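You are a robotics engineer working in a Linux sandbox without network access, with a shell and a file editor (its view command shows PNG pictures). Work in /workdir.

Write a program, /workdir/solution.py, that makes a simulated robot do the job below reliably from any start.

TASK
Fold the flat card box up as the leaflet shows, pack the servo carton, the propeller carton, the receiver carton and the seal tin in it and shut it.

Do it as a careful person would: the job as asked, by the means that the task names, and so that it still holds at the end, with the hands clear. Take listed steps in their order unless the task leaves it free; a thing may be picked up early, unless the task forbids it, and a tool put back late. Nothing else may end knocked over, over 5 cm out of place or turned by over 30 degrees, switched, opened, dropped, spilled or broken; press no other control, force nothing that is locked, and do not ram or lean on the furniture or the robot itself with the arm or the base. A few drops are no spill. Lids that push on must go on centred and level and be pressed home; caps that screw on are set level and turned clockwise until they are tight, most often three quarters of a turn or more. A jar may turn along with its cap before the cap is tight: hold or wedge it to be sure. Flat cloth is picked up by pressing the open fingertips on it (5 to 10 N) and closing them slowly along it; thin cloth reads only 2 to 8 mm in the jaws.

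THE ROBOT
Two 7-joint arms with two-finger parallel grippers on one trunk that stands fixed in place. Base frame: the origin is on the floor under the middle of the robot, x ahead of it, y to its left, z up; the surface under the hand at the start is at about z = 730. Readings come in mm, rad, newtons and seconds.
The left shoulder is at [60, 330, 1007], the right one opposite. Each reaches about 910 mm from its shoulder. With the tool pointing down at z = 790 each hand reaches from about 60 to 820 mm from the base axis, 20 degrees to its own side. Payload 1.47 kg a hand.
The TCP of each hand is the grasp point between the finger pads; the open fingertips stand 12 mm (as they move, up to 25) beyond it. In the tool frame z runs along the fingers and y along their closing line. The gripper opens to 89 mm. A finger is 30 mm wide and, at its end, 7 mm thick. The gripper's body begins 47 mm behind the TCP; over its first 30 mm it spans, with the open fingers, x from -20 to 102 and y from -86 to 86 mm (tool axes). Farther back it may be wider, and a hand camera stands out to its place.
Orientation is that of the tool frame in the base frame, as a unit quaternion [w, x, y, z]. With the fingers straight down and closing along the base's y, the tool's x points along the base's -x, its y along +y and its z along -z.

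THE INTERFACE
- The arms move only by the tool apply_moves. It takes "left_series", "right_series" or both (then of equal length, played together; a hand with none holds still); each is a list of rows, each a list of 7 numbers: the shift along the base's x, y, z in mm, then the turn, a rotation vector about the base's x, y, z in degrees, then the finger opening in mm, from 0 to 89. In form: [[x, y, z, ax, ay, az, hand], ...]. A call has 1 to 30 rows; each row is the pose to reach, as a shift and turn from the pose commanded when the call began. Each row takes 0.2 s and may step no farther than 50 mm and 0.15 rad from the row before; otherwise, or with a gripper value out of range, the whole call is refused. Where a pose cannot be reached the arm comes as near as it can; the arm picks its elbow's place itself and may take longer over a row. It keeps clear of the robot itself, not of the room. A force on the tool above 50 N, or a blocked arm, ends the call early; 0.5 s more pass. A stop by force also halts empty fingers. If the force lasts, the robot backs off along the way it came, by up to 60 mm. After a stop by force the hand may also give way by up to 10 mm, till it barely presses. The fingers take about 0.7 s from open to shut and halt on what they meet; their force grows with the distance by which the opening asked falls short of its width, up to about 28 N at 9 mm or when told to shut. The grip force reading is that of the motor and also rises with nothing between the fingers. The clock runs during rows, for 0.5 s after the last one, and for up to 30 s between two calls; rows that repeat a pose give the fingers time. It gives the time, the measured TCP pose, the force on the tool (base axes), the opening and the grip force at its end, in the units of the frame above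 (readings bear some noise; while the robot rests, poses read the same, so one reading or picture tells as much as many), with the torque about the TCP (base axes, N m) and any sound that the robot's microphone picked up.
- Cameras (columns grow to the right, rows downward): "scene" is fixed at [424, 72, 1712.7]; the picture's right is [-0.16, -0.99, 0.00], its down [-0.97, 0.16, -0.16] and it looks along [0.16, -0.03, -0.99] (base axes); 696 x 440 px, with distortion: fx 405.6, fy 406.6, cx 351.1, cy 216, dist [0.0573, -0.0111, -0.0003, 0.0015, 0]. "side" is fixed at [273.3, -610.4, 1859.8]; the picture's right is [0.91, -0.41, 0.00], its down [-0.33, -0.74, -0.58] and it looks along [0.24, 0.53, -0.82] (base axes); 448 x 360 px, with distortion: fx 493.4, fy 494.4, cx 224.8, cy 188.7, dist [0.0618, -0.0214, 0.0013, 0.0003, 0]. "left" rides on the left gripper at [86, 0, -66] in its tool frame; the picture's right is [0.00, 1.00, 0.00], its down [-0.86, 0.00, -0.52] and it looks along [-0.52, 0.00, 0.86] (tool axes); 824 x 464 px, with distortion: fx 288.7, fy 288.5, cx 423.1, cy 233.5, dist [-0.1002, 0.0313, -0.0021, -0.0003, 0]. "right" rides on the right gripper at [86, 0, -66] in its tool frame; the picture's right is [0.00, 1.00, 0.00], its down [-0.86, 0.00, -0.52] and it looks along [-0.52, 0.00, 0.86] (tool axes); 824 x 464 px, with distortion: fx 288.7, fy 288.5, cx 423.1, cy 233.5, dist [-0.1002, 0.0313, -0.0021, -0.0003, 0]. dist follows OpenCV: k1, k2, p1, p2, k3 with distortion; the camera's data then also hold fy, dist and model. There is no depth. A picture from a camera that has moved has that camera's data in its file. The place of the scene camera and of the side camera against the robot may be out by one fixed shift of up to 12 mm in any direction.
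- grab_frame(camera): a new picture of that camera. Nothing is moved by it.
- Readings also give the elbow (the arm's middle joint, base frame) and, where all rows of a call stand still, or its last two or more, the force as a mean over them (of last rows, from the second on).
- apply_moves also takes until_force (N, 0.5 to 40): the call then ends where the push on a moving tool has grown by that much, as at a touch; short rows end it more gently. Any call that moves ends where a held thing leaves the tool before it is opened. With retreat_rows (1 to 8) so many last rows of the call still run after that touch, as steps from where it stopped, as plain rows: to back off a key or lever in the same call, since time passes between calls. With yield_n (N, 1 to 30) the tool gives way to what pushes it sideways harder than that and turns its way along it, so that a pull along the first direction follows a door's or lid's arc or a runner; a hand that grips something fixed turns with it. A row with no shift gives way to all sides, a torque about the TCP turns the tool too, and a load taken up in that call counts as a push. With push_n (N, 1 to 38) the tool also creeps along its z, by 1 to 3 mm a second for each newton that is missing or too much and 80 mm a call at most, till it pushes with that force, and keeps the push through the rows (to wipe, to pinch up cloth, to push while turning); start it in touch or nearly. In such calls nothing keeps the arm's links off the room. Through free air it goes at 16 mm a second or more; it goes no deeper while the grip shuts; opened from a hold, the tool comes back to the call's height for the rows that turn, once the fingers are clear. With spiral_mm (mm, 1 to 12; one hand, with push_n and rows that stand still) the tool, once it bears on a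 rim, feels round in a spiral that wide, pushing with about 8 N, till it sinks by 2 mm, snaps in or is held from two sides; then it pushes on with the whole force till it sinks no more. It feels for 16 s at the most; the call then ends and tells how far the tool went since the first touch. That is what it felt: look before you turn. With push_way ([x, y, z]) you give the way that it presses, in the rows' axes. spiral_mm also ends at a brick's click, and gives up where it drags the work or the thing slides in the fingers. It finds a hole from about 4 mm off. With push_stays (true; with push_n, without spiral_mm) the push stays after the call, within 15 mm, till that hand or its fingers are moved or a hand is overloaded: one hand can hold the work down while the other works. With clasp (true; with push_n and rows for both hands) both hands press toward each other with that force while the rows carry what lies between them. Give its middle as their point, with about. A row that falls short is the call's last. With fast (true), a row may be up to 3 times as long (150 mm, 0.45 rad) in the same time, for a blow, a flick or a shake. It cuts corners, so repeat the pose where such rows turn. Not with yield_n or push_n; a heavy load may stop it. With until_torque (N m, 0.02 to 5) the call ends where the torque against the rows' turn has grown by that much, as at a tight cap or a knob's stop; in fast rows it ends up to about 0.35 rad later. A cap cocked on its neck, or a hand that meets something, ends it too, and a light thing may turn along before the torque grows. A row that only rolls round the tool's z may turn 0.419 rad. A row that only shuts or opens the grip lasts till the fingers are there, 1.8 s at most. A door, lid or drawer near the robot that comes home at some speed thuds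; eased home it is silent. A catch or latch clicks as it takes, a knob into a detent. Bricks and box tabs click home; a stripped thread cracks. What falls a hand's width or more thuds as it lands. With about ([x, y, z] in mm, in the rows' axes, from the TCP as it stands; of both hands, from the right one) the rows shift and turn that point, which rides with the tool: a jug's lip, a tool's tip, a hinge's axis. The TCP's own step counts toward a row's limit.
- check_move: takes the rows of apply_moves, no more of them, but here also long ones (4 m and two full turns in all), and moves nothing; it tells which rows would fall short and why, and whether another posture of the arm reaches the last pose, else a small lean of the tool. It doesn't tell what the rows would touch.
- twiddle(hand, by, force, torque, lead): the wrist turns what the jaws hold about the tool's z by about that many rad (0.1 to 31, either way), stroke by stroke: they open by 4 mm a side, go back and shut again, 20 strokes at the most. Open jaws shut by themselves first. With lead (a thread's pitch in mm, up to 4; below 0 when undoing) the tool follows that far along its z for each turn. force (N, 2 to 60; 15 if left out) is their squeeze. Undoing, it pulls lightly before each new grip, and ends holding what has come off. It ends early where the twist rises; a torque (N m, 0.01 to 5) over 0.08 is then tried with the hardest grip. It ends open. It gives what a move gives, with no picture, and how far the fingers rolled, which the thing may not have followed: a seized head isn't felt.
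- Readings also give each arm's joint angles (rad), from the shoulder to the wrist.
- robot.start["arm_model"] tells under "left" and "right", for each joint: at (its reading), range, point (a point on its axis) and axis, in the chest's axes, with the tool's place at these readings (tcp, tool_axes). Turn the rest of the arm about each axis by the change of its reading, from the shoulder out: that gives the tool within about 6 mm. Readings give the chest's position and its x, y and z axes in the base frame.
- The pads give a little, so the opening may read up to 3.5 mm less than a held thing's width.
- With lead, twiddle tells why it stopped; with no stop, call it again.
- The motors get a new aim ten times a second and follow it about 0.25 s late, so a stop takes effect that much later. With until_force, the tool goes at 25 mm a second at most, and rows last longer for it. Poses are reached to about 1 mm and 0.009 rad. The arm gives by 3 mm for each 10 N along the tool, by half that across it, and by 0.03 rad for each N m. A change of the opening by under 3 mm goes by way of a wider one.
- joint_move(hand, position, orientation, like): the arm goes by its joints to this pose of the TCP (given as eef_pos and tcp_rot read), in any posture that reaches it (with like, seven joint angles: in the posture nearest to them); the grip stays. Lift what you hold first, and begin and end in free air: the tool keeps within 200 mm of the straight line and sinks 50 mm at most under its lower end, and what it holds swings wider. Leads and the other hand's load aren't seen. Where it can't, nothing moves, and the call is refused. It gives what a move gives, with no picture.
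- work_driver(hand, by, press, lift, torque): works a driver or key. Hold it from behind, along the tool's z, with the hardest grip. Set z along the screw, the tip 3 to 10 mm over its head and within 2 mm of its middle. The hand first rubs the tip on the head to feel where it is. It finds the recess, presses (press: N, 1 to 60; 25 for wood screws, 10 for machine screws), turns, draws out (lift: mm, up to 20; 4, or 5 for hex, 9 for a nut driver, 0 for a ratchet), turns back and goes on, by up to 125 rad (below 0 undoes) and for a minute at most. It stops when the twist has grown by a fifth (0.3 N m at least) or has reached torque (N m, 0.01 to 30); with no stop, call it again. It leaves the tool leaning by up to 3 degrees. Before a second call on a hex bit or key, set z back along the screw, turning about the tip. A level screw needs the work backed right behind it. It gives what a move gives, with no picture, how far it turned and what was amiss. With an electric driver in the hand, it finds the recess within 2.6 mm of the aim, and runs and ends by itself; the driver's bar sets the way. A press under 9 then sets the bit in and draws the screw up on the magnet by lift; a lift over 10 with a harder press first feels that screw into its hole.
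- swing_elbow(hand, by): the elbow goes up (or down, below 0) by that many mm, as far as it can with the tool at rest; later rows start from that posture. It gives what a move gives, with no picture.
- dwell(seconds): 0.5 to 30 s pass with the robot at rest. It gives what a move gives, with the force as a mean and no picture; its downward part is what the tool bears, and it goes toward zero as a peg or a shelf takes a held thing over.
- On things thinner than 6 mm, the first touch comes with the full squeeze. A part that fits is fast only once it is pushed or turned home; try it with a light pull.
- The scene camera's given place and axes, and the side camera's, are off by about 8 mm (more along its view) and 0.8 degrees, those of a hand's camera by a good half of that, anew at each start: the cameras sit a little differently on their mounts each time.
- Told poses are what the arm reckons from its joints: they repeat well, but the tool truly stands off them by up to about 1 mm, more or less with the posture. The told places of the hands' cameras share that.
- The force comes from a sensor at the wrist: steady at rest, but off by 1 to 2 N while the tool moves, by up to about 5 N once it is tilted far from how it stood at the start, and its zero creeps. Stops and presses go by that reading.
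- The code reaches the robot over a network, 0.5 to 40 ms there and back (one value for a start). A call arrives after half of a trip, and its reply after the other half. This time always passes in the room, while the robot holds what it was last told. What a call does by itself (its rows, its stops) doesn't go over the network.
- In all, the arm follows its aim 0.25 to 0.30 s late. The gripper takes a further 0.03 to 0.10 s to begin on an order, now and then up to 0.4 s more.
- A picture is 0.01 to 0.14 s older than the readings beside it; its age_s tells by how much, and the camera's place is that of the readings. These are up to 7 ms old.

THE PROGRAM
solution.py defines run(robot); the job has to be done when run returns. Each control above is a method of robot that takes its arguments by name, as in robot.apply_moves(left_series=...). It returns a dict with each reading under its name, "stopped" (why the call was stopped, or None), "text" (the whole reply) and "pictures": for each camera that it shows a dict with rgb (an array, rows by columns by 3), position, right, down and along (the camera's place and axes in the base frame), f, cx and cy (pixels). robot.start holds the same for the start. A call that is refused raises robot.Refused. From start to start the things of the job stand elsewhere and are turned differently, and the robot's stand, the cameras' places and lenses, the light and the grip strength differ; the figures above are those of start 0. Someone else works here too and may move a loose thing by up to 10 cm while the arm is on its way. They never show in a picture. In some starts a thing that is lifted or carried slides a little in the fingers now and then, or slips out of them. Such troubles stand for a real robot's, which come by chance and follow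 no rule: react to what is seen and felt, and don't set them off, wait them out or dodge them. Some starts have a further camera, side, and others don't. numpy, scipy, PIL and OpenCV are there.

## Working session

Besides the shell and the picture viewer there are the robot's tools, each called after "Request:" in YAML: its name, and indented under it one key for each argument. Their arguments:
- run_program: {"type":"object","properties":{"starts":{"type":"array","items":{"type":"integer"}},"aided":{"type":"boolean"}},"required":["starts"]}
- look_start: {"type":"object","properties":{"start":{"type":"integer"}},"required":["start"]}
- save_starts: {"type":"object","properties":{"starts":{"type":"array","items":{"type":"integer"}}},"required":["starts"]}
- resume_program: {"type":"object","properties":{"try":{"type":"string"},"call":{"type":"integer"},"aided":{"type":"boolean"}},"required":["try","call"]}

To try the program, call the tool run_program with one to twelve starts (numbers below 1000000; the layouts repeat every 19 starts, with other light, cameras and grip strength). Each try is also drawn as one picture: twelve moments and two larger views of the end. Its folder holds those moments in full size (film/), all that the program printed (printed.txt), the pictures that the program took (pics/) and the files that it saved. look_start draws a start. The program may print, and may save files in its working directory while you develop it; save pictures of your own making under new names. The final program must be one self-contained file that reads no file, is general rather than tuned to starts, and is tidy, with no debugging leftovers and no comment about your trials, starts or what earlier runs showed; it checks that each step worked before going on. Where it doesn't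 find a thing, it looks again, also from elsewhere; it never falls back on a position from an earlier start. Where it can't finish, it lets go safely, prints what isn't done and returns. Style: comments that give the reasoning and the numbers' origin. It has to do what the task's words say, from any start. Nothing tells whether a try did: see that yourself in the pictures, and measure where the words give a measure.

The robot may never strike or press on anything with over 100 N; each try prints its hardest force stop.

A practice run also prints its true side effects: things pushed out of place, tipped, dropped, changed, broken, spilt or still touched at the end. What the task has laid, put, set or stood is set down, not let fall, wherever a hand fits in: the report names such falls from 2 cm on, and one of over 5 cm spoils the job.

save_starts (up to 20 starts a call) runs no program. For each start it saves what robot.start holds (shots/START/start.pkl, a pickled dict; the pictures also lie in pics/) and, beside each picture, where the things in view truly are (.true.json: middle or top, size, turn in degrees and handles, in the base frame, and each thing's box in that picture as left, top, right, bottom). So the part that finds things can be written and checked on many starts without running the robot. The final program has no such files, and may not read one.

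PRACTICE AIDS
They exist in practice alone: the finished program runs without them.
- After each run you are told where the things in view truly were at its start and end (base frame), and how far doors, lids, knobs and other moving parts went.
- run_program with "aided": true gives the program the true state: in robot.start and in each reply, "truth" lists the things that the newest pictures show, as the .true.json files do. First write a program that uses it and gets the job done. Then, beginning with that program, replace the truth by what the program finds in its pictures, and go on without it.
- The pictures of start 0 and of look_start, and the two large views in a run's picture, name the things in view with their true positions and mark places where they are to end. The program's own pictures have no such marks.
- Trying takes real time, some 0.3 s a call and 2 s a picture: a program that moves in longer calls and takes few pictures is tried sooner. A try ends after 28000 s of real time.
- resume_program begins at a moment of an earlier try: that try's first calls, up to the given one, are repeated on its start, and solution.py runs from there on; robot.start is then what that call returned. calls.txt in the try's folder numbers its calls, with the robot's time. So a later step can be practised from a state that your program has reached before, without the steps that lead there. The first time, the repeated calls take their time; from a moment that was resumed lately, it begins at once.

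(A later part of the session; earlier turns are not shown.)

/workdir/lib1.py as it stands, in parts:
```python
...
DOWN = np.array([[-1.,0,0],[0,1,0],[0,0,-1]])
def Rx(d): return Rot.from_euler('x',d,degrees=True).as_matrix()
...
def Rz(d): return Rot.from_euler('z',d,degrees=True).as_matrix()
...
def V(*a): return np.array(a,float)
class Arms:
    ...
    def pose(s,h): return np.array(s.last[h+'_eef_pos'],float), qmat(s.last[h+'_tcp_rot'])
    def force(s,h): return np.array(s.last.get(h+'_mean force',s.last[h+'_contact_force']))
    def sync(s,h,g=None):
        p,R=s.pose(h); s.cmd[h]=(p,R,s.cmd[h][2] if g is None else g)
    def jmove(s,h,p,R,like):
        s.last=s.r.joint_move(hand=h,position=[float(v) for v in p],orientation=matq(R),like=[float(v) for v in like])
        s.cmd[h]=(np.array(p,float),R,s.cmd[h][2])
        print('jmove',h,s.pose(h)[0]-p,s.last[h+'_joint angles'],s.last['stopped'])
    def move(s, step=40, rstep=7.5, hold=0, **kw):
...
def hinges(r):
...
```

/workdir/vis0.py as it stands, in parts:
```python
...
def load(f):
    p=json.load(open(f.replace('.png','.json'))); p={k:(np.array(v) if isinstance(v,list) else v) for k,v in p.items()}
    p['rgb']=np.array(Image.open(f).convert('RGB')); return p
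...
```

View /workdir/pics/a.png

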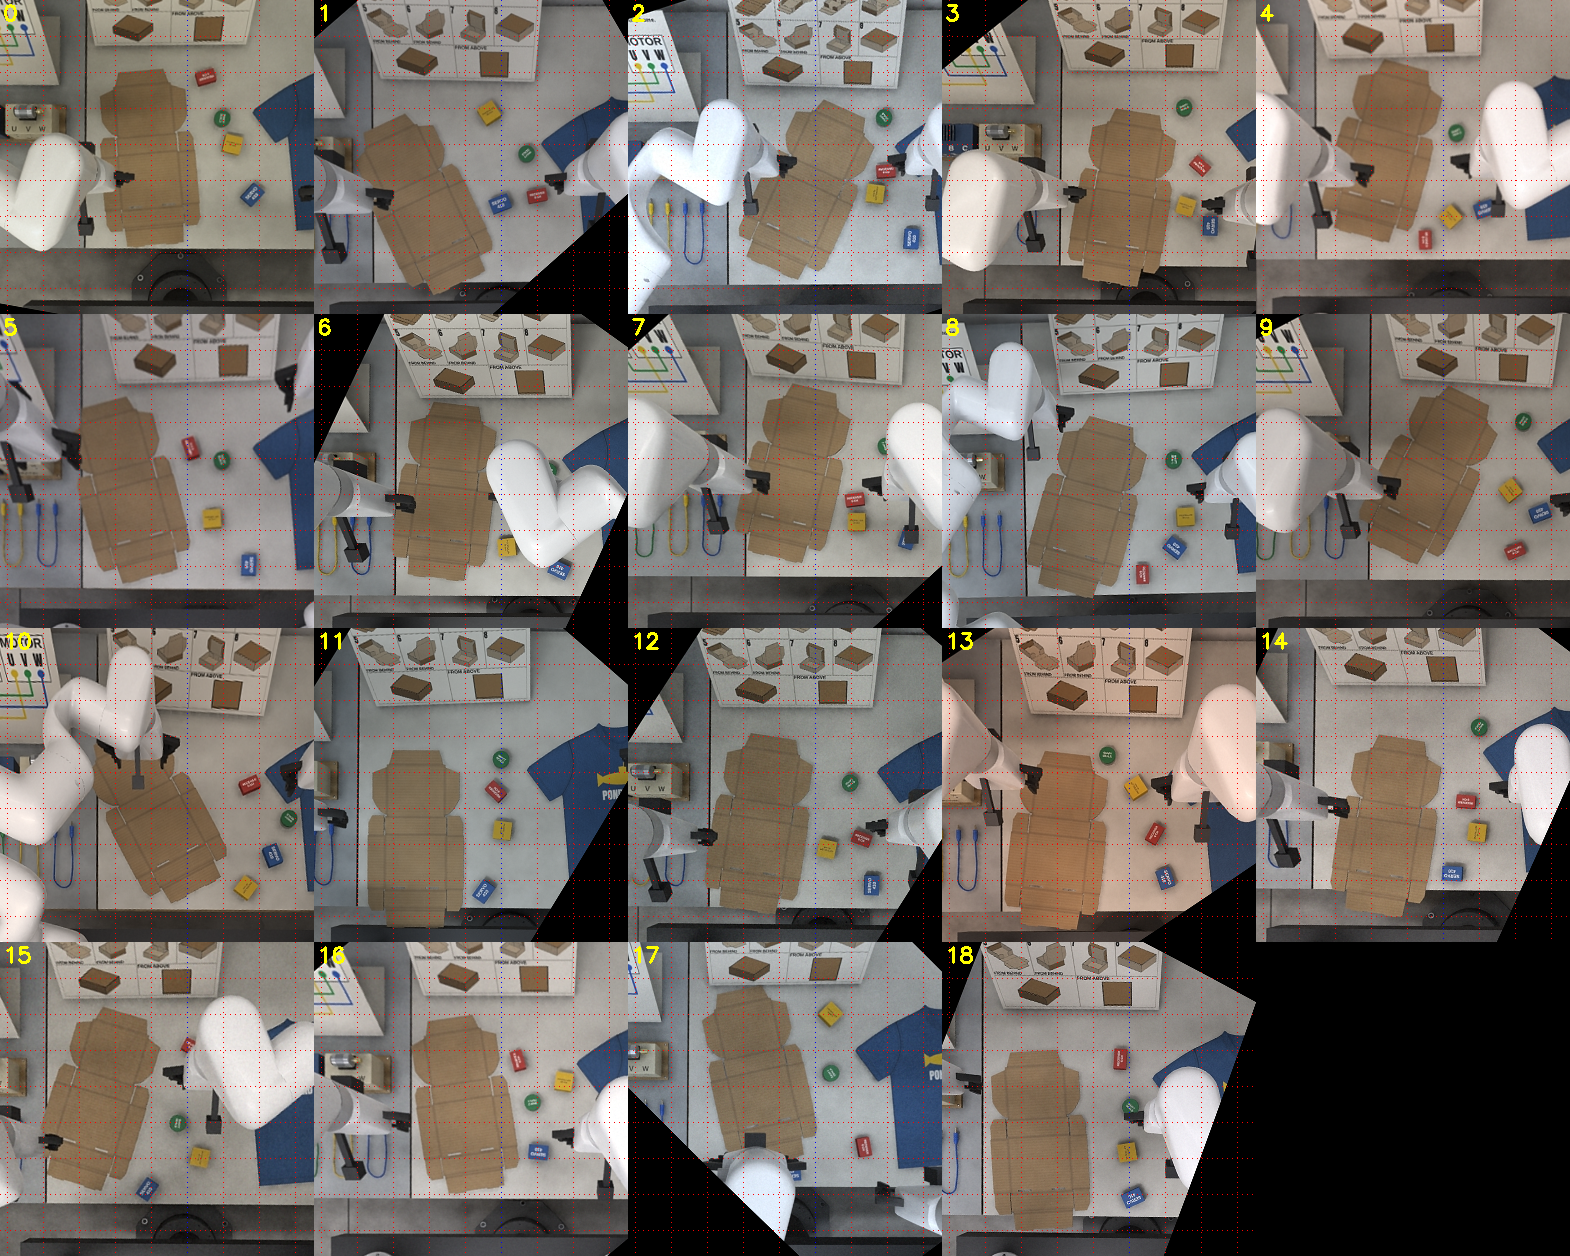

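```bash
cd /workdir; ls; cat lib1.py; cat exp.py; cat vis0.py; cat geo.py; cat mont.py
```

```text
exp.py
g.py
geo.py
kin0.py
lib0.py
lib1.py
mont.py
pics
runs
shots
solution.py
start0
vis0.py
import numpy as np
from scipy.spatial.transform import Rotation as Rot
def rodr(a,t):
    K=np.array([[0,-a[2],a[1]],[a[2],0,-a[0]],[-a[1],a[0],0]]); return np.eye(3)+np.sin(t)*K+(1-np.cos(t))*K@K
class Chain:
    def __init__(s,start,h):
        m=start['arm_model'][h]; c=np.array(start['chest position'])
        s.at=np.array(m['at']); s.lo,s.hi=np.array(m['range']).T
        s.pt=np.array(m['point'])+c; s.ax=np.array(m['axis']); s.ax/=np.linalg.norm(s.ax,axis=1)[:,None]
        s.tcp=np.array(m['tcp'])+c; s.R=Rot.from_matrix(np.array(m['tool_axes']).T).as_matrix()
    def fk(s,q):
        R=np.eye(3); t=np.zeros(3); P=[];A=[]
        for i in range(7):
            P.append(R@s.pt[i]+t); A.append(R@s.ax[i])
            Q=rodr(s.ax[i],q[i]-s.at[i]); t=t+R@(s.pt[i]-Q@s.pt[i]); R=R@Q
        return R@s.tcp+t,R@s.R,np.array(P),np.array(A)
    def ik(s,p,R,q,pref=None,it=60):
        q=np.array(q,float)
        for _ in range(it):
            p0,R0,P,A=s.fk(q)
            e=np.r_[(p-p0)/300,Rot.from_matrix(R@R0.T).as_rotvec()]
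            J=np.r_[np.cross(A,p0-P).T/300,A.T]
            Ji=J.T@np.linalg.inv(J@J.T+1e-4*np.eye(6))
            d=Ji@e
            if pref is not None: d+=0.3*(np.eye(7)-Ji@J)@(pref-q)
            d*=min(1,0.3/max(abs(d).max(),1e-9))
            q=np.clip(q+d,s.lo+0.02,s.hi-0.02)
            if abs(d).max()<1e-4: break
        return q,np.linalg.norm(e[:3])*300,np.degrees(np.linalg.norm(e[3:]))
import cv2, time
np.set_printoptions(precision=1, suppress=True, linewidth=200)
DOWN = np.array([[-1.,0,0],[0,1,0],[0,0,-1]])
def Rx(d): return Rot.from_euler('x',d,degrees=True).as_matrix()
def Ry(d): return Rot.from_euler('y',d,degrees=True).as_matrix()
def Rz(d): return Rot.from_euler('z',d,degrees=True).as_matrix()
def qmat(q): return Rot.from_quat([q[1],q[2],q[3],q[0]]).as_matrix()
def matq(R):
    q=Rot.from_matrix(R).as_quat(); return [float(v) for v in (q[3],q[0],q[1],q[2])]
def V(*a): return np.array(a,float)
class Arms:
    def __init__(s,robot):
        s.r=robot; s.last=robot.start; s.cmd={}
        s.chain={h:Chain(robot.start,h) for h in ('left','right')} if 'arm_model' in robot.start else None
        for h in ('left','right'):
            s.sync(h, robot.start[h+'_gripper_width'])
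    def pose(s,h): return np.array(s.last[h+'_eef_pos'],float), qmat(s.last[h+'_tcp_rot'])
    def force(s,h): return np.array(s.last.get(h+'_mean force',s.last[h+'_contact_force']))
    def sync(s,h,g=None):
        p,R=s.pose(h); s.cmd[h]=(p,R,s.cmd[h][2] if g is None else g)
    def jmove(s,h,p,R,like):
        s.last=s.r.joint_move(hand=h,position=[float(v) for v in p],orientation=matq(R),like=[float(v) for v in like])
        s.cmd[h]=(np.array(p,float),R,s.cmd[h][2])
        print('jmove',h,s.pose(h)[0]-p,s.last[h+'_joint angles'],s.last['stopped'])
    def move(s, step=40, rstep=7.5, hold=0, **kw):
        T={h:kw.pop(h) for h in ('left','right') if h in kw}
        T={h:(v if isinstance(v,list) else [v]) for h,v in T.items()}
        n=len(next(iter(T.values())))
        rows={h:[] for h in T}; cur={h:s.cmd[h] for h in T}
        for i in range(n):
            nx={}; k=1
            for h in T:
                w=T[h][i]; w=tuple(w)+(None,)*(3-len(w))
                nx[h]=tuple(cur[h][j] if w[j] is None else (np.array(w[j],float) if j<2 else w[j]) for j in range(3))
                rv=Rot.from_matrix(nx[h][1]@cur[h][1].T).as_rotvec()
                k=max(k,int(np.ceil(np.linalg.norm(nx[h][0]-cur[h][0])/step)),int(np.ceil(np.degrees(np.linalg.norm(rv))/rstep)))
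            for h in T:
                rv=Rot.from_matrix(nx[h][1]@cur[h][1].T).as_rotvec()
                for j in range(1,k+1):
                    f=j/k
                    rows[h].append((cur[h][0]+f*(nx[h][0]-cur[h][0]),Rot.from_rotvec(rv*f).as_matrix()@cur[h][1],cur[h][2]+f*(nx[h][2]-cur[h][2])))
                cur[h]=nx[h]
        for h in T: rows[h]+= [rows[h][-1]]*hold
        N=len(rows[h])
        for a in range(0,N,30):
            args={}
            for h in T:
                p0,R0,_=s.cmd[h]
                args[h+'_series']=[[*map(float,p-p0),*map(float,np.degrees(Rot.from_matrix(R@R0.T).as_rotvec())),float(np.clip(g,0,89))] for p,R,g in rows[h][a:a+30]]
            s.last=s.r.apply_moves(**args,**kw)
            old=dict(s.cmd)
            for h in T: s.cmd[h]=rows[h][a:a+30][-1]
            if s.last['stopped']:
                'row.s line' and ("as much as was asked" in s.last['stopped'] or print('STOP',s.last['stopped'][:120]))
                for h in T:
                    if "row's line" in s.last['stopped']:
                        k=int(s.last['stopped'].split()[3])-1
                        L=[old[h]]+rows[h][a:a+30]; p=s.pose(h)[0]; best=None
                        for i in range(max(0,k-3),min(k+1,len(L)-1)):
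                            d=L[i+1][0]-L[i][0]; f=np.clip((p-L[i][0])@d/max(d@d,1e-9),0,1); q=L[i][0]+f*d
                            if best is None or np.linalg.norm(q-p)<best[0]: best=(np.linalg.norm(q-p),q,L[i+1][1],L[i+1][2])
                        s.cmd[h]=best[1:]
                    else: s.sync(h)
                break
        for h in T:
            p,R=s.pose(h)
            e=p-s.cmd[h][0]; er=np.degrees(Rot.from_matrix(R@s.cmd[h][1].T).magnitude())
            short=[k for k in s.last if k.startswith(h+' hand out of reach')]
            if short:
                print('  short',h,e,round(er,1),s.last[short[0]]); s.sync(h)
        return s.last

SH={'left side':'LS','right side':'RS','front wall':'FW','back wall':'BW','left back ear':'LBE','left front ear':'LFE','right front ear':'RFE','right back ear':'RBE','wall top':'WT','inner wall':'IW','lid':'LID','lid flap':'FL','left lid wing':'LW','right lid wing':'RW'}
def hinges(r):
    T=r.get('truth')
    if T is None: return ''
    if isinstance(T,dict): T=T['things']
    o=''
    for t in T:
        n=t['name'].replace('flat card box','').strip()
        if n=='': o+='%s %s t%s '%([int(v) for v in t['centre']],t['yaw']+90,t['tilt'])
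        elif n in SH and abs(t['now'])>0.5: o+='%s=%.0f '%(SH[n],t['now'])
    return o

def tipz(w): return 24.4-53.9+np.sqrt(54.7**2-(w/2-9.5)**2)
def run(robot):
    A=Arms(robot)
    c=V(508,117,730); B=Rz(5)
    def P(x,y,z,R,g=0,pt=(0,0,24.4)):
        R=B@R@DOWN
        return (c+B@V(x,y,z)-R@V(*pt),R,g)
    A.move(right=([500,-200,950],None,0),left=([480,300,990],None,0))
    A.jmove('left',[480,330,990],Rz(270)@DOWN,[0,0.1,0,1.9,0,1.1,1.6])
    A.jmove('right',[500,-100,950],Rz(90)@DOWN,[0.6,0.1,0,1.9,0,1.1,2.0])
    RH=Rx(15)@Rz(90); pt=V(-15,0,24.4)
    def L(y,z): return P(0,y,z,Rz(270),pt=pt)
    def tip(): p,R=A.pose('left'); return (B.T@(p+R@pt-c))[1:]
    A.move(right=P(0,-60,8,RH,pt=(15,0,24.4)),left=L(140,8),hold=1)
    A.move(left=L(140,-5),until_force=3,step=2); z0=tip()[1]; print('table',tip())
    A.move(right=P(0,-60,3,RH,pt=(15,0,24.4)),left=L(140,z0+0.1),hold=1)
    A.move(right=P(-3,-64,-7,RH,pt=(15,0,24.4)),step=2,hold=2)
    print(A.force('right'),hinges(A.last))
    A.move(right=(),hold=3,push_n=25,push_stays=True,push_way=[0,0,-1])
    print(A.force('right'),hinges(A.last))
    A.move(left=L(128,z0+0.1),step=2,hold=2)
    y0=tip()[0]+0.3; print('edge',tip(),A.force('left'))
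    h=y0-48.4
    def arc(th,r): t=np.radians(th); return L(h+r*np.cos(t),z0+r*np.sin(t))
    A.move(left=arc(0,39.5),hold=1,step=2)
    A.move(left=[arc(t,39.5) for t in range(3,46,3)],hold=1); print(tip(),A.force('left'),hinges(A.last))
    A.move(left=[L(h+60,40)],hold=3,step=8); print(hinges(A.last))
    A.move(left=[L(h+60,1),L(h+48,1),L(h+45,2)],step=6,hold=1); print(tip(),A.force('left'),hinges(A.last))
    A.move(left=[L(h+48.4*np.cos(np.radians(t))-3,48.4*np.sin(np.radians(t))-8) for t in range(15,51,5)],hold=1); print(tip(),A.force('left'),hinges(A.last))
    def at(th):
        t=np.radians(th); y=max(48.4*np.cos(t),36*np.cos(t))+1.5*np.sin(t)
        return L(h+y,1.5+min(36*np.sin(t)-1.5*np.cos(t),27 if th<90 else 99))
    A.move(left=at(50),step=4,hold=2); print(A.force('left'),hinges(A.last))
    if int(hinges(A.last).split('LS=')[1][:2])<35: return
    cur=50
    for mx,T in [(70,0),(90,0),(90,0),(90,20),(110,0),(130,0),(130,0),(130,20),(150,0),(170,0),(170,20)]:
        A.move(left=[at(t) for t in range(cur,mx+1,10)],hold=2); o='%s %s | '%(A.force('left'),hinges(A.last)[-7:])
        if T: A.last=robot.dwell(seconds=T); o+='%s held | '%A.force('left')
        A.move(left=[at(t) for t in range(mx,20,-10)]); o+=hinges(A.last)[-7:]
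        for k in (3,10): o+=hinges(robot.dwell(seconds=k))[-7:]
        print(mx,T,o); cur=30
    print(hinges(robot.dwell(seconds=30)),hinges(robot.dwell(seconds=30)))
    robot.grab_frame(camera='left');robot.grab_frame(camera='right')
import numpy as np, cv2, json
from PIL import Image
def load(f):
    p=json.load(open(f.replace('.png','.json'))); p={k:(np.array(v) if isinstance(v,list) else v) for k,v in p.items()}
    p['rgb']=np.array(Image.open(f).convert('RGB')); return p
def project(pic,P):
    d=np.asarray(P,float)-pic['position']; z=d@pic['along']; x=d@pic['right']/z; y=d@pic['down']/z
    k1,k2,p1,p2,k3=pic['dist']; r2=x*x+y*y; k=1+k1*r2+k2*r2*r2+k3*r2**3
    u=x*k+2*p1*x*y+p2*(r2+2*x*x); v=y*k+p1*(r2+2*y*y)+2*p2*x*y
    return np.stack([pic['f']*u+pic['cx'],pic['fy']*v+pic['cy']],-1)
def ortho(pic,c,yaw,xr,yr,z,s):
    xs=np.arange(xr[1],xr[0],-1/s); ys=np.arange(yr[1],yr[0],-1/s)
    X,Y=np.meshgrid(xs,ys,indexing='ij'); a=np.radians(yaw)
    P=np.stack([c[0]+X*np.cos(a)-Y*np.sin(a),c[1]+X*np.sin(a)+Y*np.cos(a),X*0+z],-1)
    uv=project(pic,P).astype(np.float32)
    return cv2.remap(pic['rgb'],uv[...,0],uv[...,1],cv2.INTER_CUBIC)
import json,pickle,numpy as np
from collections import defaultdict
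D=defaultdict(list)
for s in range(19):
    T={}
    for c in ['scene','right','left','side']:
        try: d=json.load(open(f'shots/{s}/pics/000_{c}.true.json'))
        except: continue
        for t in d['things']: T[t['name']]=t
    b=T['flat card box']; c=np.array(b['centre']); 
    a=np.radians(b['yaw']+90)
    R=np.array([[np.cos(a),-np.sin(a),0],[np.sin(a),np.cos(a),0],[0,0,1]])
    for n,t in T.items():
        if 'pivot' in t and 'card box' in n:
            D[n].append(np.r_[R.T@(np.array(t['centre'])-c),R.T@(np.array(t['pivot'])-c),R.T@np.array(t['axis']),R.T@(np.array(t.get('handles',[c])[0])-c), t['shut_open']])
        if n=='flat card box inside': D[n].append(R.T@(np.array(t['top'])-c))
    print(s,[ (n,t.get('centre'),t.get('size'),t.get('yaw')) for n,t in T.items() if 'card box' not in n and 'carton' not in n and 'tin' not in n and 'test' not in n])
np.set_printoptions(precision=1,suppress=True,linewidth=200)
for n,v in D.items(): print(n,len(v),np.mean(v,0))
import sys
from PIL import Image, ImageDraw
# usage: mont.py out cols scale [rot] files...
out=sys.argv[1]; cols=int(sys.argv[2]); sc=float(sys.argv[3]); fs=sys.argv[4:]
ims=[]
for f in fs:
    i=Image.open(f).convert('RGB')
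    if ('left' in f or 'right' in f) and 'pics/0' in f or ('_left.png' in f or '_right.png' in f): i=i.rotate(180)
    i=i.resize((int(i.width*sc),int(i.height*sc)),Image.LANCZOS)
    ImageDraw.Draw(i).text((3,3),f.split('/')[-1],fill=(255,0,0))
    ims.append(i)
w=max(i.width for i in ims); h=max(i.height for i in ims)
W=Image.new('RGB',(w*cols,h*((len(ims)+cols-1)//cols)))
for j,i in enumerate(ims): W.paste(i,((j%cols)*w,(j//cols)*h))
W.save(out)
```

```bash
cd /workdir; ls runs; ls runs/002*/pics runs/015*; cat shots/0/pics/000_scene.true.json | head -c 5000
```

```text
002_start0
003_start0
004_start0
005_start0
006_start0
007_start0
008_start0
009_start0
010_start0
011_start0
012_start0
013_start0
014_start0
015_start0
runs/002_start0/pics:
000_left.json
000_left.png
000_right.json
000_right.png
000_scene.json
000_scene.png
000_side.json
000_side.png
002_left.json
002_left.png
004_left.json
004_left.png
007_left.json
007_left.png
009_left.json
009_left.png
011_left.json
011_left.png
015_left.json
015_left.png
018_left.json
018_left.png
020_left.json
020_left.png
022_left.json
022_left.png

runs/015_start0:
calls.txt
film
film.png
pics
printed.txt
solution.py
{"time_s": 0.0, "things": [{"name": "flat card box", "centre": [508.0, 117.0, 731.0], "size": [168.0, 153.0, 3.0], "yaw": -85.0, "tilt": 0, "foot_top_z": [730.0, 733.0], "box": [292, 216, 375, 295]}, {"name": "servo carton", "centre": [469.0, -164.0, 740.0], "size": [54.0, 40.0, 20.0], "yaw": -42.0, "tilt": 0, "foot_top_z": [730.0, 750.0], "box": [439, 238, 466, 267]}, {"name": "flat card box inside", "top": [510.0, 117.0, 733.0], "size": [141.0, 116.0], "yaw": -85.0}, {"name": "propeller carton", "centre": [607.0, -109.0, 739.0], "size": [48.0, 48.0, 19.0], "yaw": -103.0, "tilt": 0, "foot_top_z": [730.0, 749.0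], "box": [407, 189, 429, 211]}, {"name": "receiver carton", "centre": [793.0, -35.0, 739.0], "size": [52.0, 34.0, 18.0], "yaw": 106.0, "tilt": 0, "foot_top_z": [730.0, 748.0], "box": [364, 122, 388, 144]}, {"name": "seal tin", "centre": [678.0, -80.0, 739.0], "size": [45.0, 45.0, 19.0], "yaw": 170.0, "tilt": 0, "foot_top_z": [730.0, 749.0], "box": [393, 164, 411, 184]}, {"name": "flat card box left side", "centre": [498.0, 225.0, 731.0], "moves": "turns", "axis": [1.0, 0.09, 0.0], "pivot": [500.0, 201.0, 731.0], "now": 0.0, "shut_open": [90.0, 0.0], "box": [273, 234, 306, 300]}, {"name": "flat card box left front ear", "centre": [396.0, 216.0, 731.0], "handles": [[374.0, 204.0, 731.0]], "moves": "turns", "axis": [-0.09, 1.0, 0.0], "pivot": [425.0, 219.0, 731.0], "now": -0.0, "shut_open": [90.0, 0.0], "box": [287, 294, 310, 323]}, {"name": "flat card box left back ear", "centre": [598.0, 234.0, 731.0], "handles": [[619.0, 226.0, 731.0]], "moves": "turns", "axis": [0.09, -1.0, 0.0], "pivot": [571.0, 232.0, 731.0], "now": 0.0, "shut_open": [90.0, 0.0], "box": [271, 213, 291, 238]}, {"name": "flat card box front wall", "centre": [408.0, 108.0, 731.0], "moves": "turns", "axis": [-0.09, 1.0, 0.0], "pivot": [432.0, 110.0, 731.0], "now": -0.0, "shut_open": [90.0, 0.0], "box": [306, 278, 381, 317]}, {"name": "blue test plug", "centre": [537.0, 367.0, 736.0], "size": [11.0, 11.0, 45.0], "yaw": 90.0, "tilt": 90, "foot_top_z": [730.0, 741.0]}, {"name": "flat card box back wall", "centre": [608.0, 126.0, 731.0], "moves": "turns", "axis": [0.09, -1.0, 0.0], "pivot": [584.0, 124.0, 731.0], "now": -0.0, "shut_open": [90.0, 0.0], "box": [288, 197, 359, 233]}, {"name": "flat card box wall top", "centre": [380.0, 106.0, 731.0], "moves": "turns", "axis": [-0.09, 1.0, 0.0], "pivot": [384.0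, 106.0, 731.0], "now": -0.0, "shut_open": [90.0, 0.0], "box": [313, 298, 380, 318]}, {"name": "blue test lead", "centre": [442.0, 391.0, 733.0], "corners": [[387.0, 407.0, 732.0], [383.0, 376.0, 732.0], [516.0, 367.0, 736.0], [516.0, 413.0, 736.0]], "top_z": 736.0}, {"name": "flat card box inner wall", "centre": [353.0, 103.0, 731.0], "handles": [[338.0, 102.0, 731.0]], "moves": "turns", "axis": [-0.09, 1.0, 0.0], "pivot": [377.0, 105.0, 731.0], "now": 0.0, "shut_open": [90.0, 0.0], "box": [313, 300, 384, 338]}, {"name": "blue test plug", "centre": [537.0, 413.0, 736.0], "size": [11.0, 11.0, 45.0], "yaw": 90.0, "tilt": 90, "foot_top_z": [730.0, 741.0]}]}
```

```bash
cd /workdir; python3 mont.py pics/m.png 3 0.75 runs/002_start0/pics/0{02,04,07,09,11,15,18,20,22}_left.png; python3 - <<'E'
import json
T={}
for c in ['scene','right','left','side']:
    d=json.load(open(f'shots/0/pics/000_{c}.true.json'))
    for t in d['things']: T[t['name']]=t
for n,t in T.items(): print({k:v for k,v in t.items() if k!='box'})
E
```

```text
{'name': 'flat card box', 'centre': [508.0, 117.0, 731.0], 'size': [168.0, 153.0, 3.0], 'yaw': -85.0, 'tilt': 0, 'foot_top_z': [730.0, 733.0]}
{'name': 'servo carton', 'centre': [469.0, -164.0, 740.0], 'size': [54.0, 40.0, 20.0], 'yaw': -42.0, 'tilt': 0, 'foot_top_z': [730.0, 750.0]}
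{'name': 'flat card box inside', 'top': [510.0, 117.0, 733.0], 'size': [141.0, 116.0], 'yaw': -85.0}
{'name': 'propeller carton', 'centre': [607.0, -109.0, 739.0], 'size': [48.0, 48.0, 19.0], 'yaw': -103.0, 'tilt': 0, 'foot_top_z': [730.0, 749.0]}
{'name': 'receiver carton', 'centre': [793.0, -35.0, 739.0], 'size': [52.0, 34.0, 18.0], 'yaw': 106.0, 'tilt': 0, 'foot_top_z': [730.0, 748.0]}
{'name': 'seal tin', 'centre': [678.0, -80.0, 739.0], 'size': [45.0, 45.0, 19.0], 'yaw': 170.0, 'tilt': 0, 'foot_top_z': [730.0, 749.0]}
{'name': 'flat card box left side', 'centre': [498.0, 225.0, 731.0], 'moves': 'turns', 'axis': [1.0, 0.09, 0.0], 'pivot': [500.0, 201.0, 731.0], 'now': 0.0, 'shut_open': [90.0, 0.0]}
{'name': 'flat card box left front ear', 'centre': [396.0, 216.0, 731.0], 'handles': [[374.0, 204.0, 731.0]], 'moves': 'turns', 'axis': [-0.09, 1.0, 0.0], 'pivot': [425.0, 219.0, 731.0], 'now': -0.0, 'shut_open': [90.0, 0.0]}
{'name': 'flat card box left back ear', 'centre': [598.0, 234.0, 731.0], 'handles': [[619.0, 226.0, 731.0]], 'moves': 'turns', 'axis': [0.09, -1.0, 0.0], 'pivot': [571.0, 232.0, 731.0], 'now': 0.0, 'shut_open': [90.0, 0.0]}
{'name': 'flat card box front wall', 'centre': [408.0, 108.0, 731.0], 'moves': 'turns', 'axis': [-0.09, 1.0, 0.0], 'pivot': [432.0, 110.0, 731.0], 'now': -0.0, 'shut_open': [90.0, 0.0]}
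{'name': 'blue test plug', 'centre': [537.0, 413.0, 736.0], 'size': [11.0, 11.0, 45.0], 'yaw': 90.0, 'tilt': 90, 'foot_top_z': [730.0, 741.0]}
{'name': 'flat card box back wall', 'centre': [608.0, 126.0, 731.0], 'moves': 'turns', 'axis': [0.09, -1.0, 0.0], 'pivot': [584.0, 124.0, 731.0], 'now': -0.0, 'shut_open': [90.0, 0.0]}
{'name': 'flat card box wall top', 'centre': [380.0, 106.0, 731.0], 'moves': 'turns', 'axis': [-0.09, 1.0, 0.0], 'pivot': [384.0, 106.0, 731.0], 'now': -0.0, 'shut_open': [90.0, 0.0]}
{'name': 'blue test lead', 'centre': [442.0, 391.0, 733.0], 'corners': [[387.0, 407.0, 732.0], [383.0, 376.0, 732.0], [516.0, 367.0, 736.0], [516.0, 413.0, 736.0]], 'top_z': 736.0}
{'name': 'flat card box inner wall', 'centre': [353.0, 103.0, 731.0], 'handles': [[338.0, 102.0, 731.0]], 'moves': 'turns', 'axis': [-0.09, 1.0, 0.0], 'pivot': [377.0, 105.0, 731.0], 'now': 0.0, 'shut_open': [90.0, 0.0]}
```

View /workdir/pics/m.png

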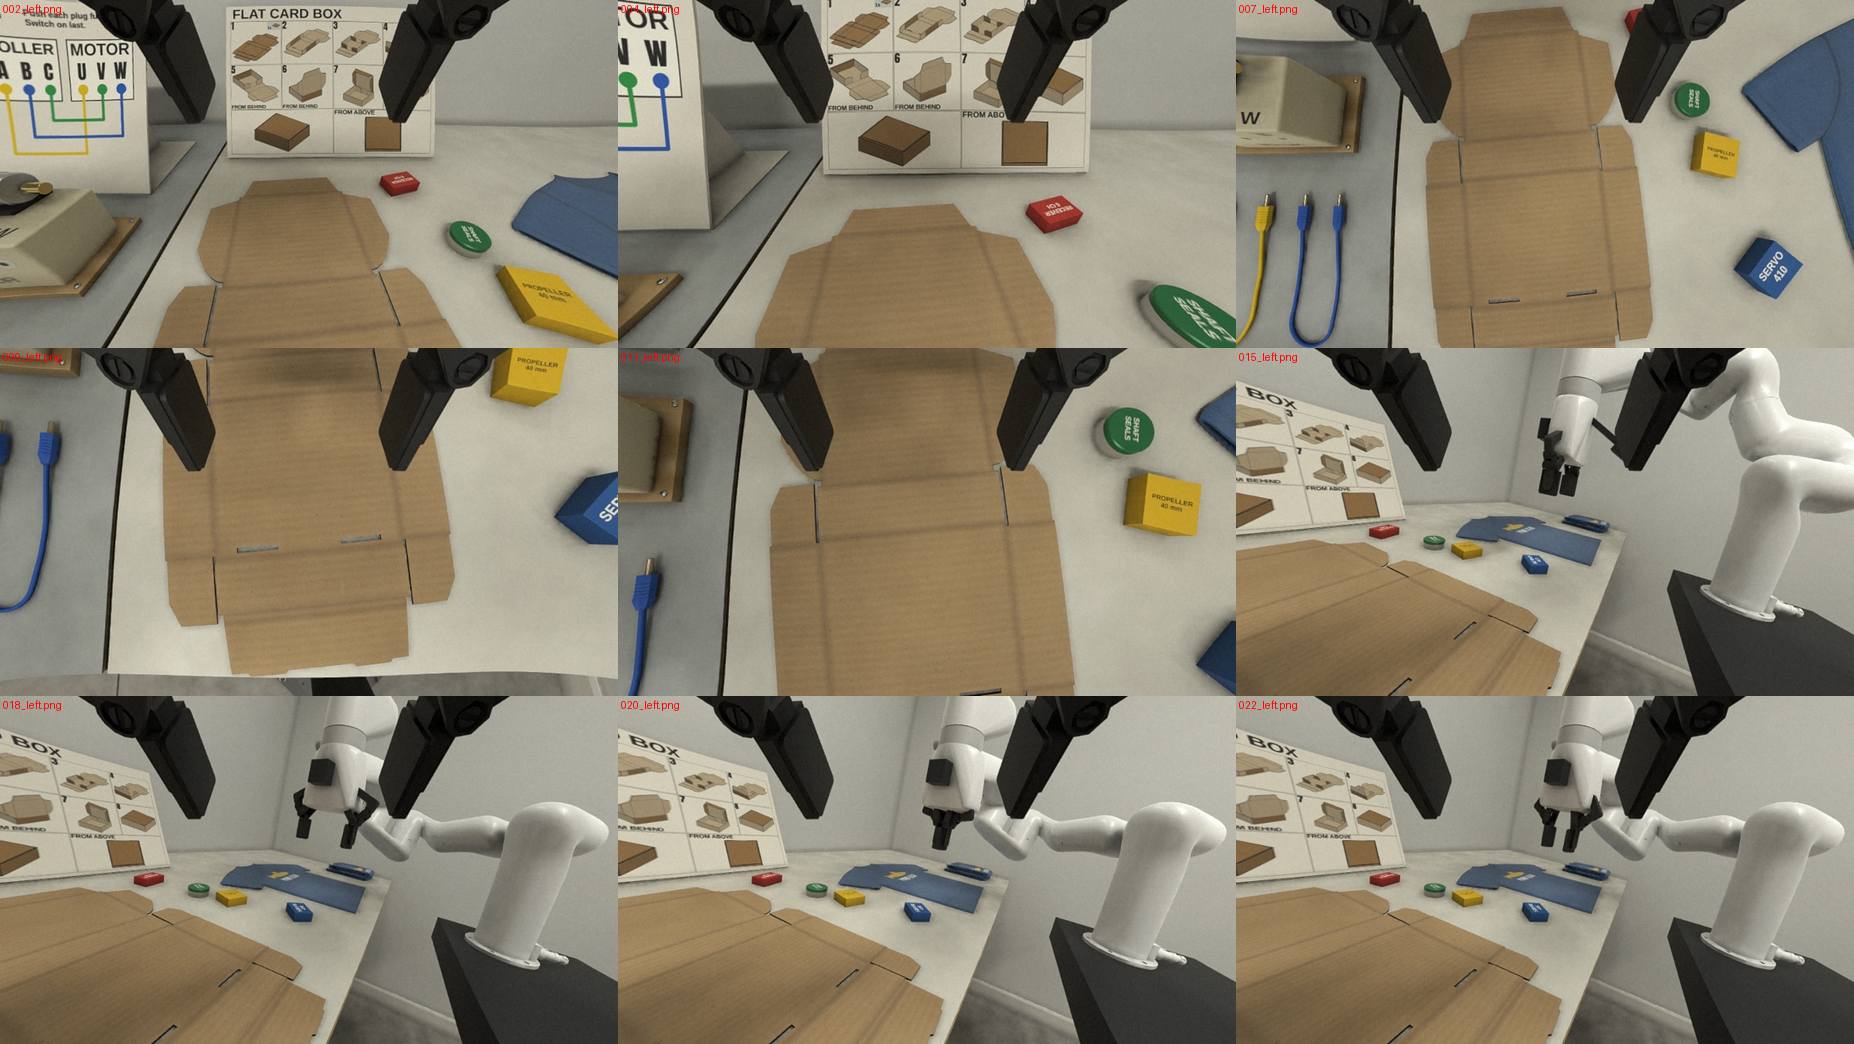

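```bash
cd /workdir; cat > lay.py <<'E'
import json,pickle,numpy as np
def layout(s):
    T={}
    for c in ['scene','right','left','side']:
        try: d=json.load(open(f'shots/{s}/pics/000_{c}.true.json'))
        except: continue
        for t in d['things']: T[t['name']]=t
    return T
if __name__=='__main__':
  for s in range(19):
    T=layout(s); b=T['flat card box']; c=np.array(b['centre']); psi=b['yaw']+90; a=np.radians(psi)
    R=np.array([[np.cos(a),-np.sin(a),0],[np.sin(a),np.cos(a),0],[0,0,1]])
    o='%2d c=%s psi=%4.0f '%(s,c.astype(int),psi)
    for x in (-190,-75,0,200,320):
        p=c+R@[x,0,0]; o+='| %d,%d '%(np.hypot(p[0]-60,p[1]-330),np.hypot(p[0]-60,p[1]+330))
    o+=' items '+' '.join('(%d,%d)'%tuple((R.T@(np.array(T[n]['centre'])-c))[:2]) for n in ('servo carton','propeller carton','receiver carton','seal tin') if n in T)
    print(o)
E
python3 lay.py; ls pics
```

```text
 0 c=[508 117 731] psi=   5 | 345,502 | 433,577 | 496,632 | 676,796 | 788,901  items (-63,-276) (78,-233) (270,-176) (152,-211)
 1 c=[379 185 731] psi=  25 | 268,458 | 306,544 | 350,605 | 503,780 | 609,890  items (-30,-192) (206,-271) (-53,-294) (61,-315)
 2 c=[426  51 731] psi= -25 | 277,500 | 387,509 | 460,528 | 656,622 | 775,700  items (55,-316) (126,-174) (195,-175) (325,-109)
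 3 c=[399  28 731] psi=  -9 | 311,416 | 392,454 | 454,493 | 631,628 | 743,723  items (24,-252) (67,-175) (185,-196) (336,-125)
 4 c=[508 176 731] psi= -15 | 284,614 | 398,645 | 473,675 | 673,785 | 793,867  items (-21,-310) (-66,-225) (-144,-175) (158,-183)
 5 c=[424 156 731] psi=  15 | 287,472 | 349,550 | 403,607 | 570,774 | 679,881  items (-218,-266) (-72,-202) (124,-194) (70,-267)
 6 c=[447 163 731] psi=  -6 | 246,549 | 350,590 | 421,626 | 615,752 | 733,841  items (-118,-336) (-72,-187) (61,-331) (145,-279)
 7 c=[498  75 731] psi= -13 | 330,514 | 435,557 | 506,596 | 700,728 | 817,820  items (-44,-350) (-30,-204) (28,-184) (191,-233)
 8 c=[403 139 731] psi= -16 | 211,545 | 320,559 | 392,581 | 589,676 | 707,753  items (13,-259) (102,-267) (-78,-193) (245,-194)
 9 c=[506  58 731] psi= -26 | 333,545 | 447,566 | 522,591 | 721,694 | 841,774  items (97,-321) (118,-221) (-25,-306) (303,-170)
10 c=[430  57 731] psi=  28 | 414,359 | 432,464 | 459,535 | 575,728 | 663,845  items (-193,-231) (-237,-123) (8,-265) (-125,-317)
11 c=[343 236 731] psi=   0 | 132,573 | 228,603 | 298,632 | 492,744 | 610,827  items (-78,-189) (89,-238) (195,-219) (281,-232)
12 c=[389 165 731] psi=  -8 | 197,540 | 297,565 | 368,594 | 561,704 | 679,787  items (-57,-330) (22,-193) (65,-283) (209,-229)
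13 c=[354 197 731] psi=  -6 | 154,556 | 252,578 | 322,603 | 516,706 | 634,786  items (-11,-307) (228,-201) (108,-266) (308,-114)
14 c=[382 152 731] psi=  -8 | 202,525 | 299,551 | 367,579 | 559,690 | 676,774  items (-38,-197) (81,-247) (160,-204) (364,-210)
15 c=[497 269 731] psi= -17 | 255,702 | 367,720 | 441,741 | 639,828 | 758,898  items (-133,-199) (-8,-310) (268,-202) (61,-225)
16 c=[471  90 731] psi=   9 | 350,449 | 420,529 | 475,587 | 643,757 | 751,865  items (-101,-186) (81,-286) (158,-169) (36,-192)
17 c=[565 140 731] psi=  13 | 395,533 | 478,626 | 539,689 | 714,868 | 825,980  items (-218,-28) (184,-232) (-192,-241) (25,-196)
18 c=[362 238 731] psi=   4 | 154,566 | 247,606 | 315,643 | 507,768 | 625,856  items (-105,-247) (18,-239) (270,-236) (138,-256)
a.png
b.png
m.png
sc0.png
sc12.png
sc18.png
sc6.png
```

```bash
cd /workdir; cat > hlp.py <<'E'
def tipz(w): return 24.4-53.9+np.sqrt(54.7**2-(w/2-9.5)**2)
def tool(a,lx=0,ly=0): return Rot.from_rotvec(np.radians([-ly,lx,0])).as_matrix()@Rz(a-180)@DOWN
def cs(d): return np.cos(np.radians(d)),np.sin(np.radians(d))
OTHER={'left':'right','right':'left'}; SG={'left':1,'right':-1}
def truth(r):
    T=r.get('truth')
    if isinstance(T,dict): T=T['things']
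    return {t['name'].replace('flat card box','').strip():t for t in T}
class X(Arms):
    def frame(s):
        t=truth(s.last)
        if '' not in t:
            t=truth(s.r.grab_frame(camera='scene'))
        t=t['']; s.c=V(t['centre'][0],t['centre'][1],730); s.psi=(t['yaw']+90+180)%360-180; s.B=Rz(s.psi)
    def P(s,p,R,g=0,pt=(0,0)):
        R=s.B@R
        return (s.c+s.B@V(*p)-R@V(pt[0],pt[1],tipz(g)-(pt[2] if len(pt)>2 else 0)),R,g)
    def tip(s,h,pt=(0,0)):
        p,R=s.pose(h); return s.B.T@(p+R@V(pt[0],pt[1],tipz(s.cmd[h][2]))-s.c)
    def F(s,h): return s.B.T@s.force(h)
    def say(s,tag,h=None):
        print(tag,*((s.tip(h),s.F(h)) if h else ()),hinges(s.last), s.last.get('sound',''))
    def go(s,h,w,**kw): return s.move(**{h:w},**kw)
    def up(s,h,z=110):
        p,R,g=s.cmd[h]; return (V(p[0],p[1],max(p[2],730+z+tipz(g))),R,g)
    def press(s,h,xy,R,g,pt):
        ax=R[:,2]
        s.go(h,[s.P((*xy,90),R,g,pt),s.P(V(*xy,3)-ax*60,R,g,pt),s.P(V(*xy,3)-ax*5,R,g,pt)],hold=1)
        s.go(h,s.P(V(*xy,3)+ax*7,R,g,pt),step=3,hold=2); f=s.F(h)
        s.go(h,(),hold=3,push_n=25,push_stays=True,push_way=[0,0,-1]); print('press',f,s.F(h))
    def unpress(s,h,d=80):
        s.sync(h); p,R,g=s.cmd[h]; s.go(h,[(p-R[:,2]*12,),(p-R[:,2]*d,)],step=12)
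    def ncall(s): return
E
cat > exp.py <<'E'
def side(A,w):
    s=SG[w]; o=OTHER[w]
    Rw=tool(90*s); pt=(-15,0)
    def L(y,z,R=Rw): return A.P((0,s*y,z),R,0,pt)
    A.move(**{w:[A.up(w),L(140,110)],o:[A.up(o),A.P((0,-s*58,110),tool(-90*s,0,-15*s),70,(15,0))]})
    A.go(w,L(140,8),hold=1)
    A.go(w,L(140,-5),until_force=3,step=2); z0=A.tip(w,pt)[2]
    A.go(w,L(140,z0+0.1))
    A.press(o,(0,-s*58),tool(-90*s,0,-15*s),70,(15,0))
    A.go(w,L(128,z0+0.1),step=2,hold=2)
    y0=s*A.tip(w,pt)[1]+0.3; A.say('edge %.1f %.1f'%(z0,y0),w)
    h=y0-48.4
    def arc(th,r): c,n=cs(th); return L(h+r*c,z0+r*n)
    A.go(w,arc(0,39.5),hold=1,step=2)
    A.go(w,[arc(t,39.5) for t in range(3,46,3)],hold=1); A.say('s1',w)
    A.go(w,[L(h+60,40)],step=8)
    A.go(w,[L(h+60,1),L(h+48,1),L(h+45,2)],step=6,hold=1)
    A.go(w,[L(h+48.4*cs(t)[0]-3,48.4*cs(t)[1]-8) for t in range(15,51,5)],hold=1); A.say('s2',w)
    def at(th):
        c,n=cs(th); y=max(48.4*c,36*c)+1.5*n
        return L(h+y,1.5+min(36*n-1.5*c,27 if th<90 else 99))
    A.go(w,[at(t) for t in list(range(50,131,10))+[138]],hold=2); A.say('over',w)
    A.last=A.r.dwell(seconds=25)
    A.go(w,[at(t) for t in range(130,59,-10)]); A.say('set',w)
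def ears(A,w,th=80):
    s=SG[w]; S=Rx(-s*(90-th)); R=S@tool(90*s)
    def at(e,ph,off=0,z=20,r=36):
        c,n=cs(ph); d=V(e*c,-s*n,0); N=V(e*n,s*c,0)
        sup=max(6.5*abs(n)+15*abs(c),12.5*abs(n)+8*abs(c))
        return A.P(V(0,s*84,1.5)+S@(V(e*73.3,0,z)+r*d+(1.5+sup+off)*N),R)
    for e in (1,-1):
        A.go(w,[A.up(w,70),at(e,0,8,70),at(e,0,8)])
        A.go(w,[at(e,p) for p in range(0,151,10)],hold=2); A.say('ear',w)
        A.last=A.r.dwell(seconds=5)
        A.go(w,[at(e,p) for p in range(140,69,-10)]+[at(e,70,3,70)]); A.say('set',w)
def run(robot):
    A=X(robot); A.frame()
    A.move(right=([500,-200,950],None,0),left=([480,300,990],None,0))
    A.jmove('left',[480,330,990],Rz(270)@DOWN,[0,0.1,0,1.9,0,1.1,1.6])
    A.jmove('right',[500,-100,950],Rz(90)@DOWN,[0.6,0.1,0,1.9,0,1.1,2.0])
    side(A,'left'); A.go('left',A.up('left')); A.unpress('right'); A.frame()
    side(A,'right'); ears(A,'right'); A.go('right',A.up('right')); A.unpress('left'); A.frame()
    A.move(left=A.P((0,140,110),tool(90)),right=A.P((0,-58,110),tool(-90,0,-15),70,(15,0)))
    A.press('right',(0,-58),tool(-90,0,-15),70,(15,0))
    ears(A,'left'); A.go('left',A.up('left')); A.unpress('right'); A.say('end')
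    robot.grab_frame(camera='left');robot.grab_frame(camera='right')
E
cat lib1.py hlp.py exp.py > solution.py
```

```text
(no output)
```

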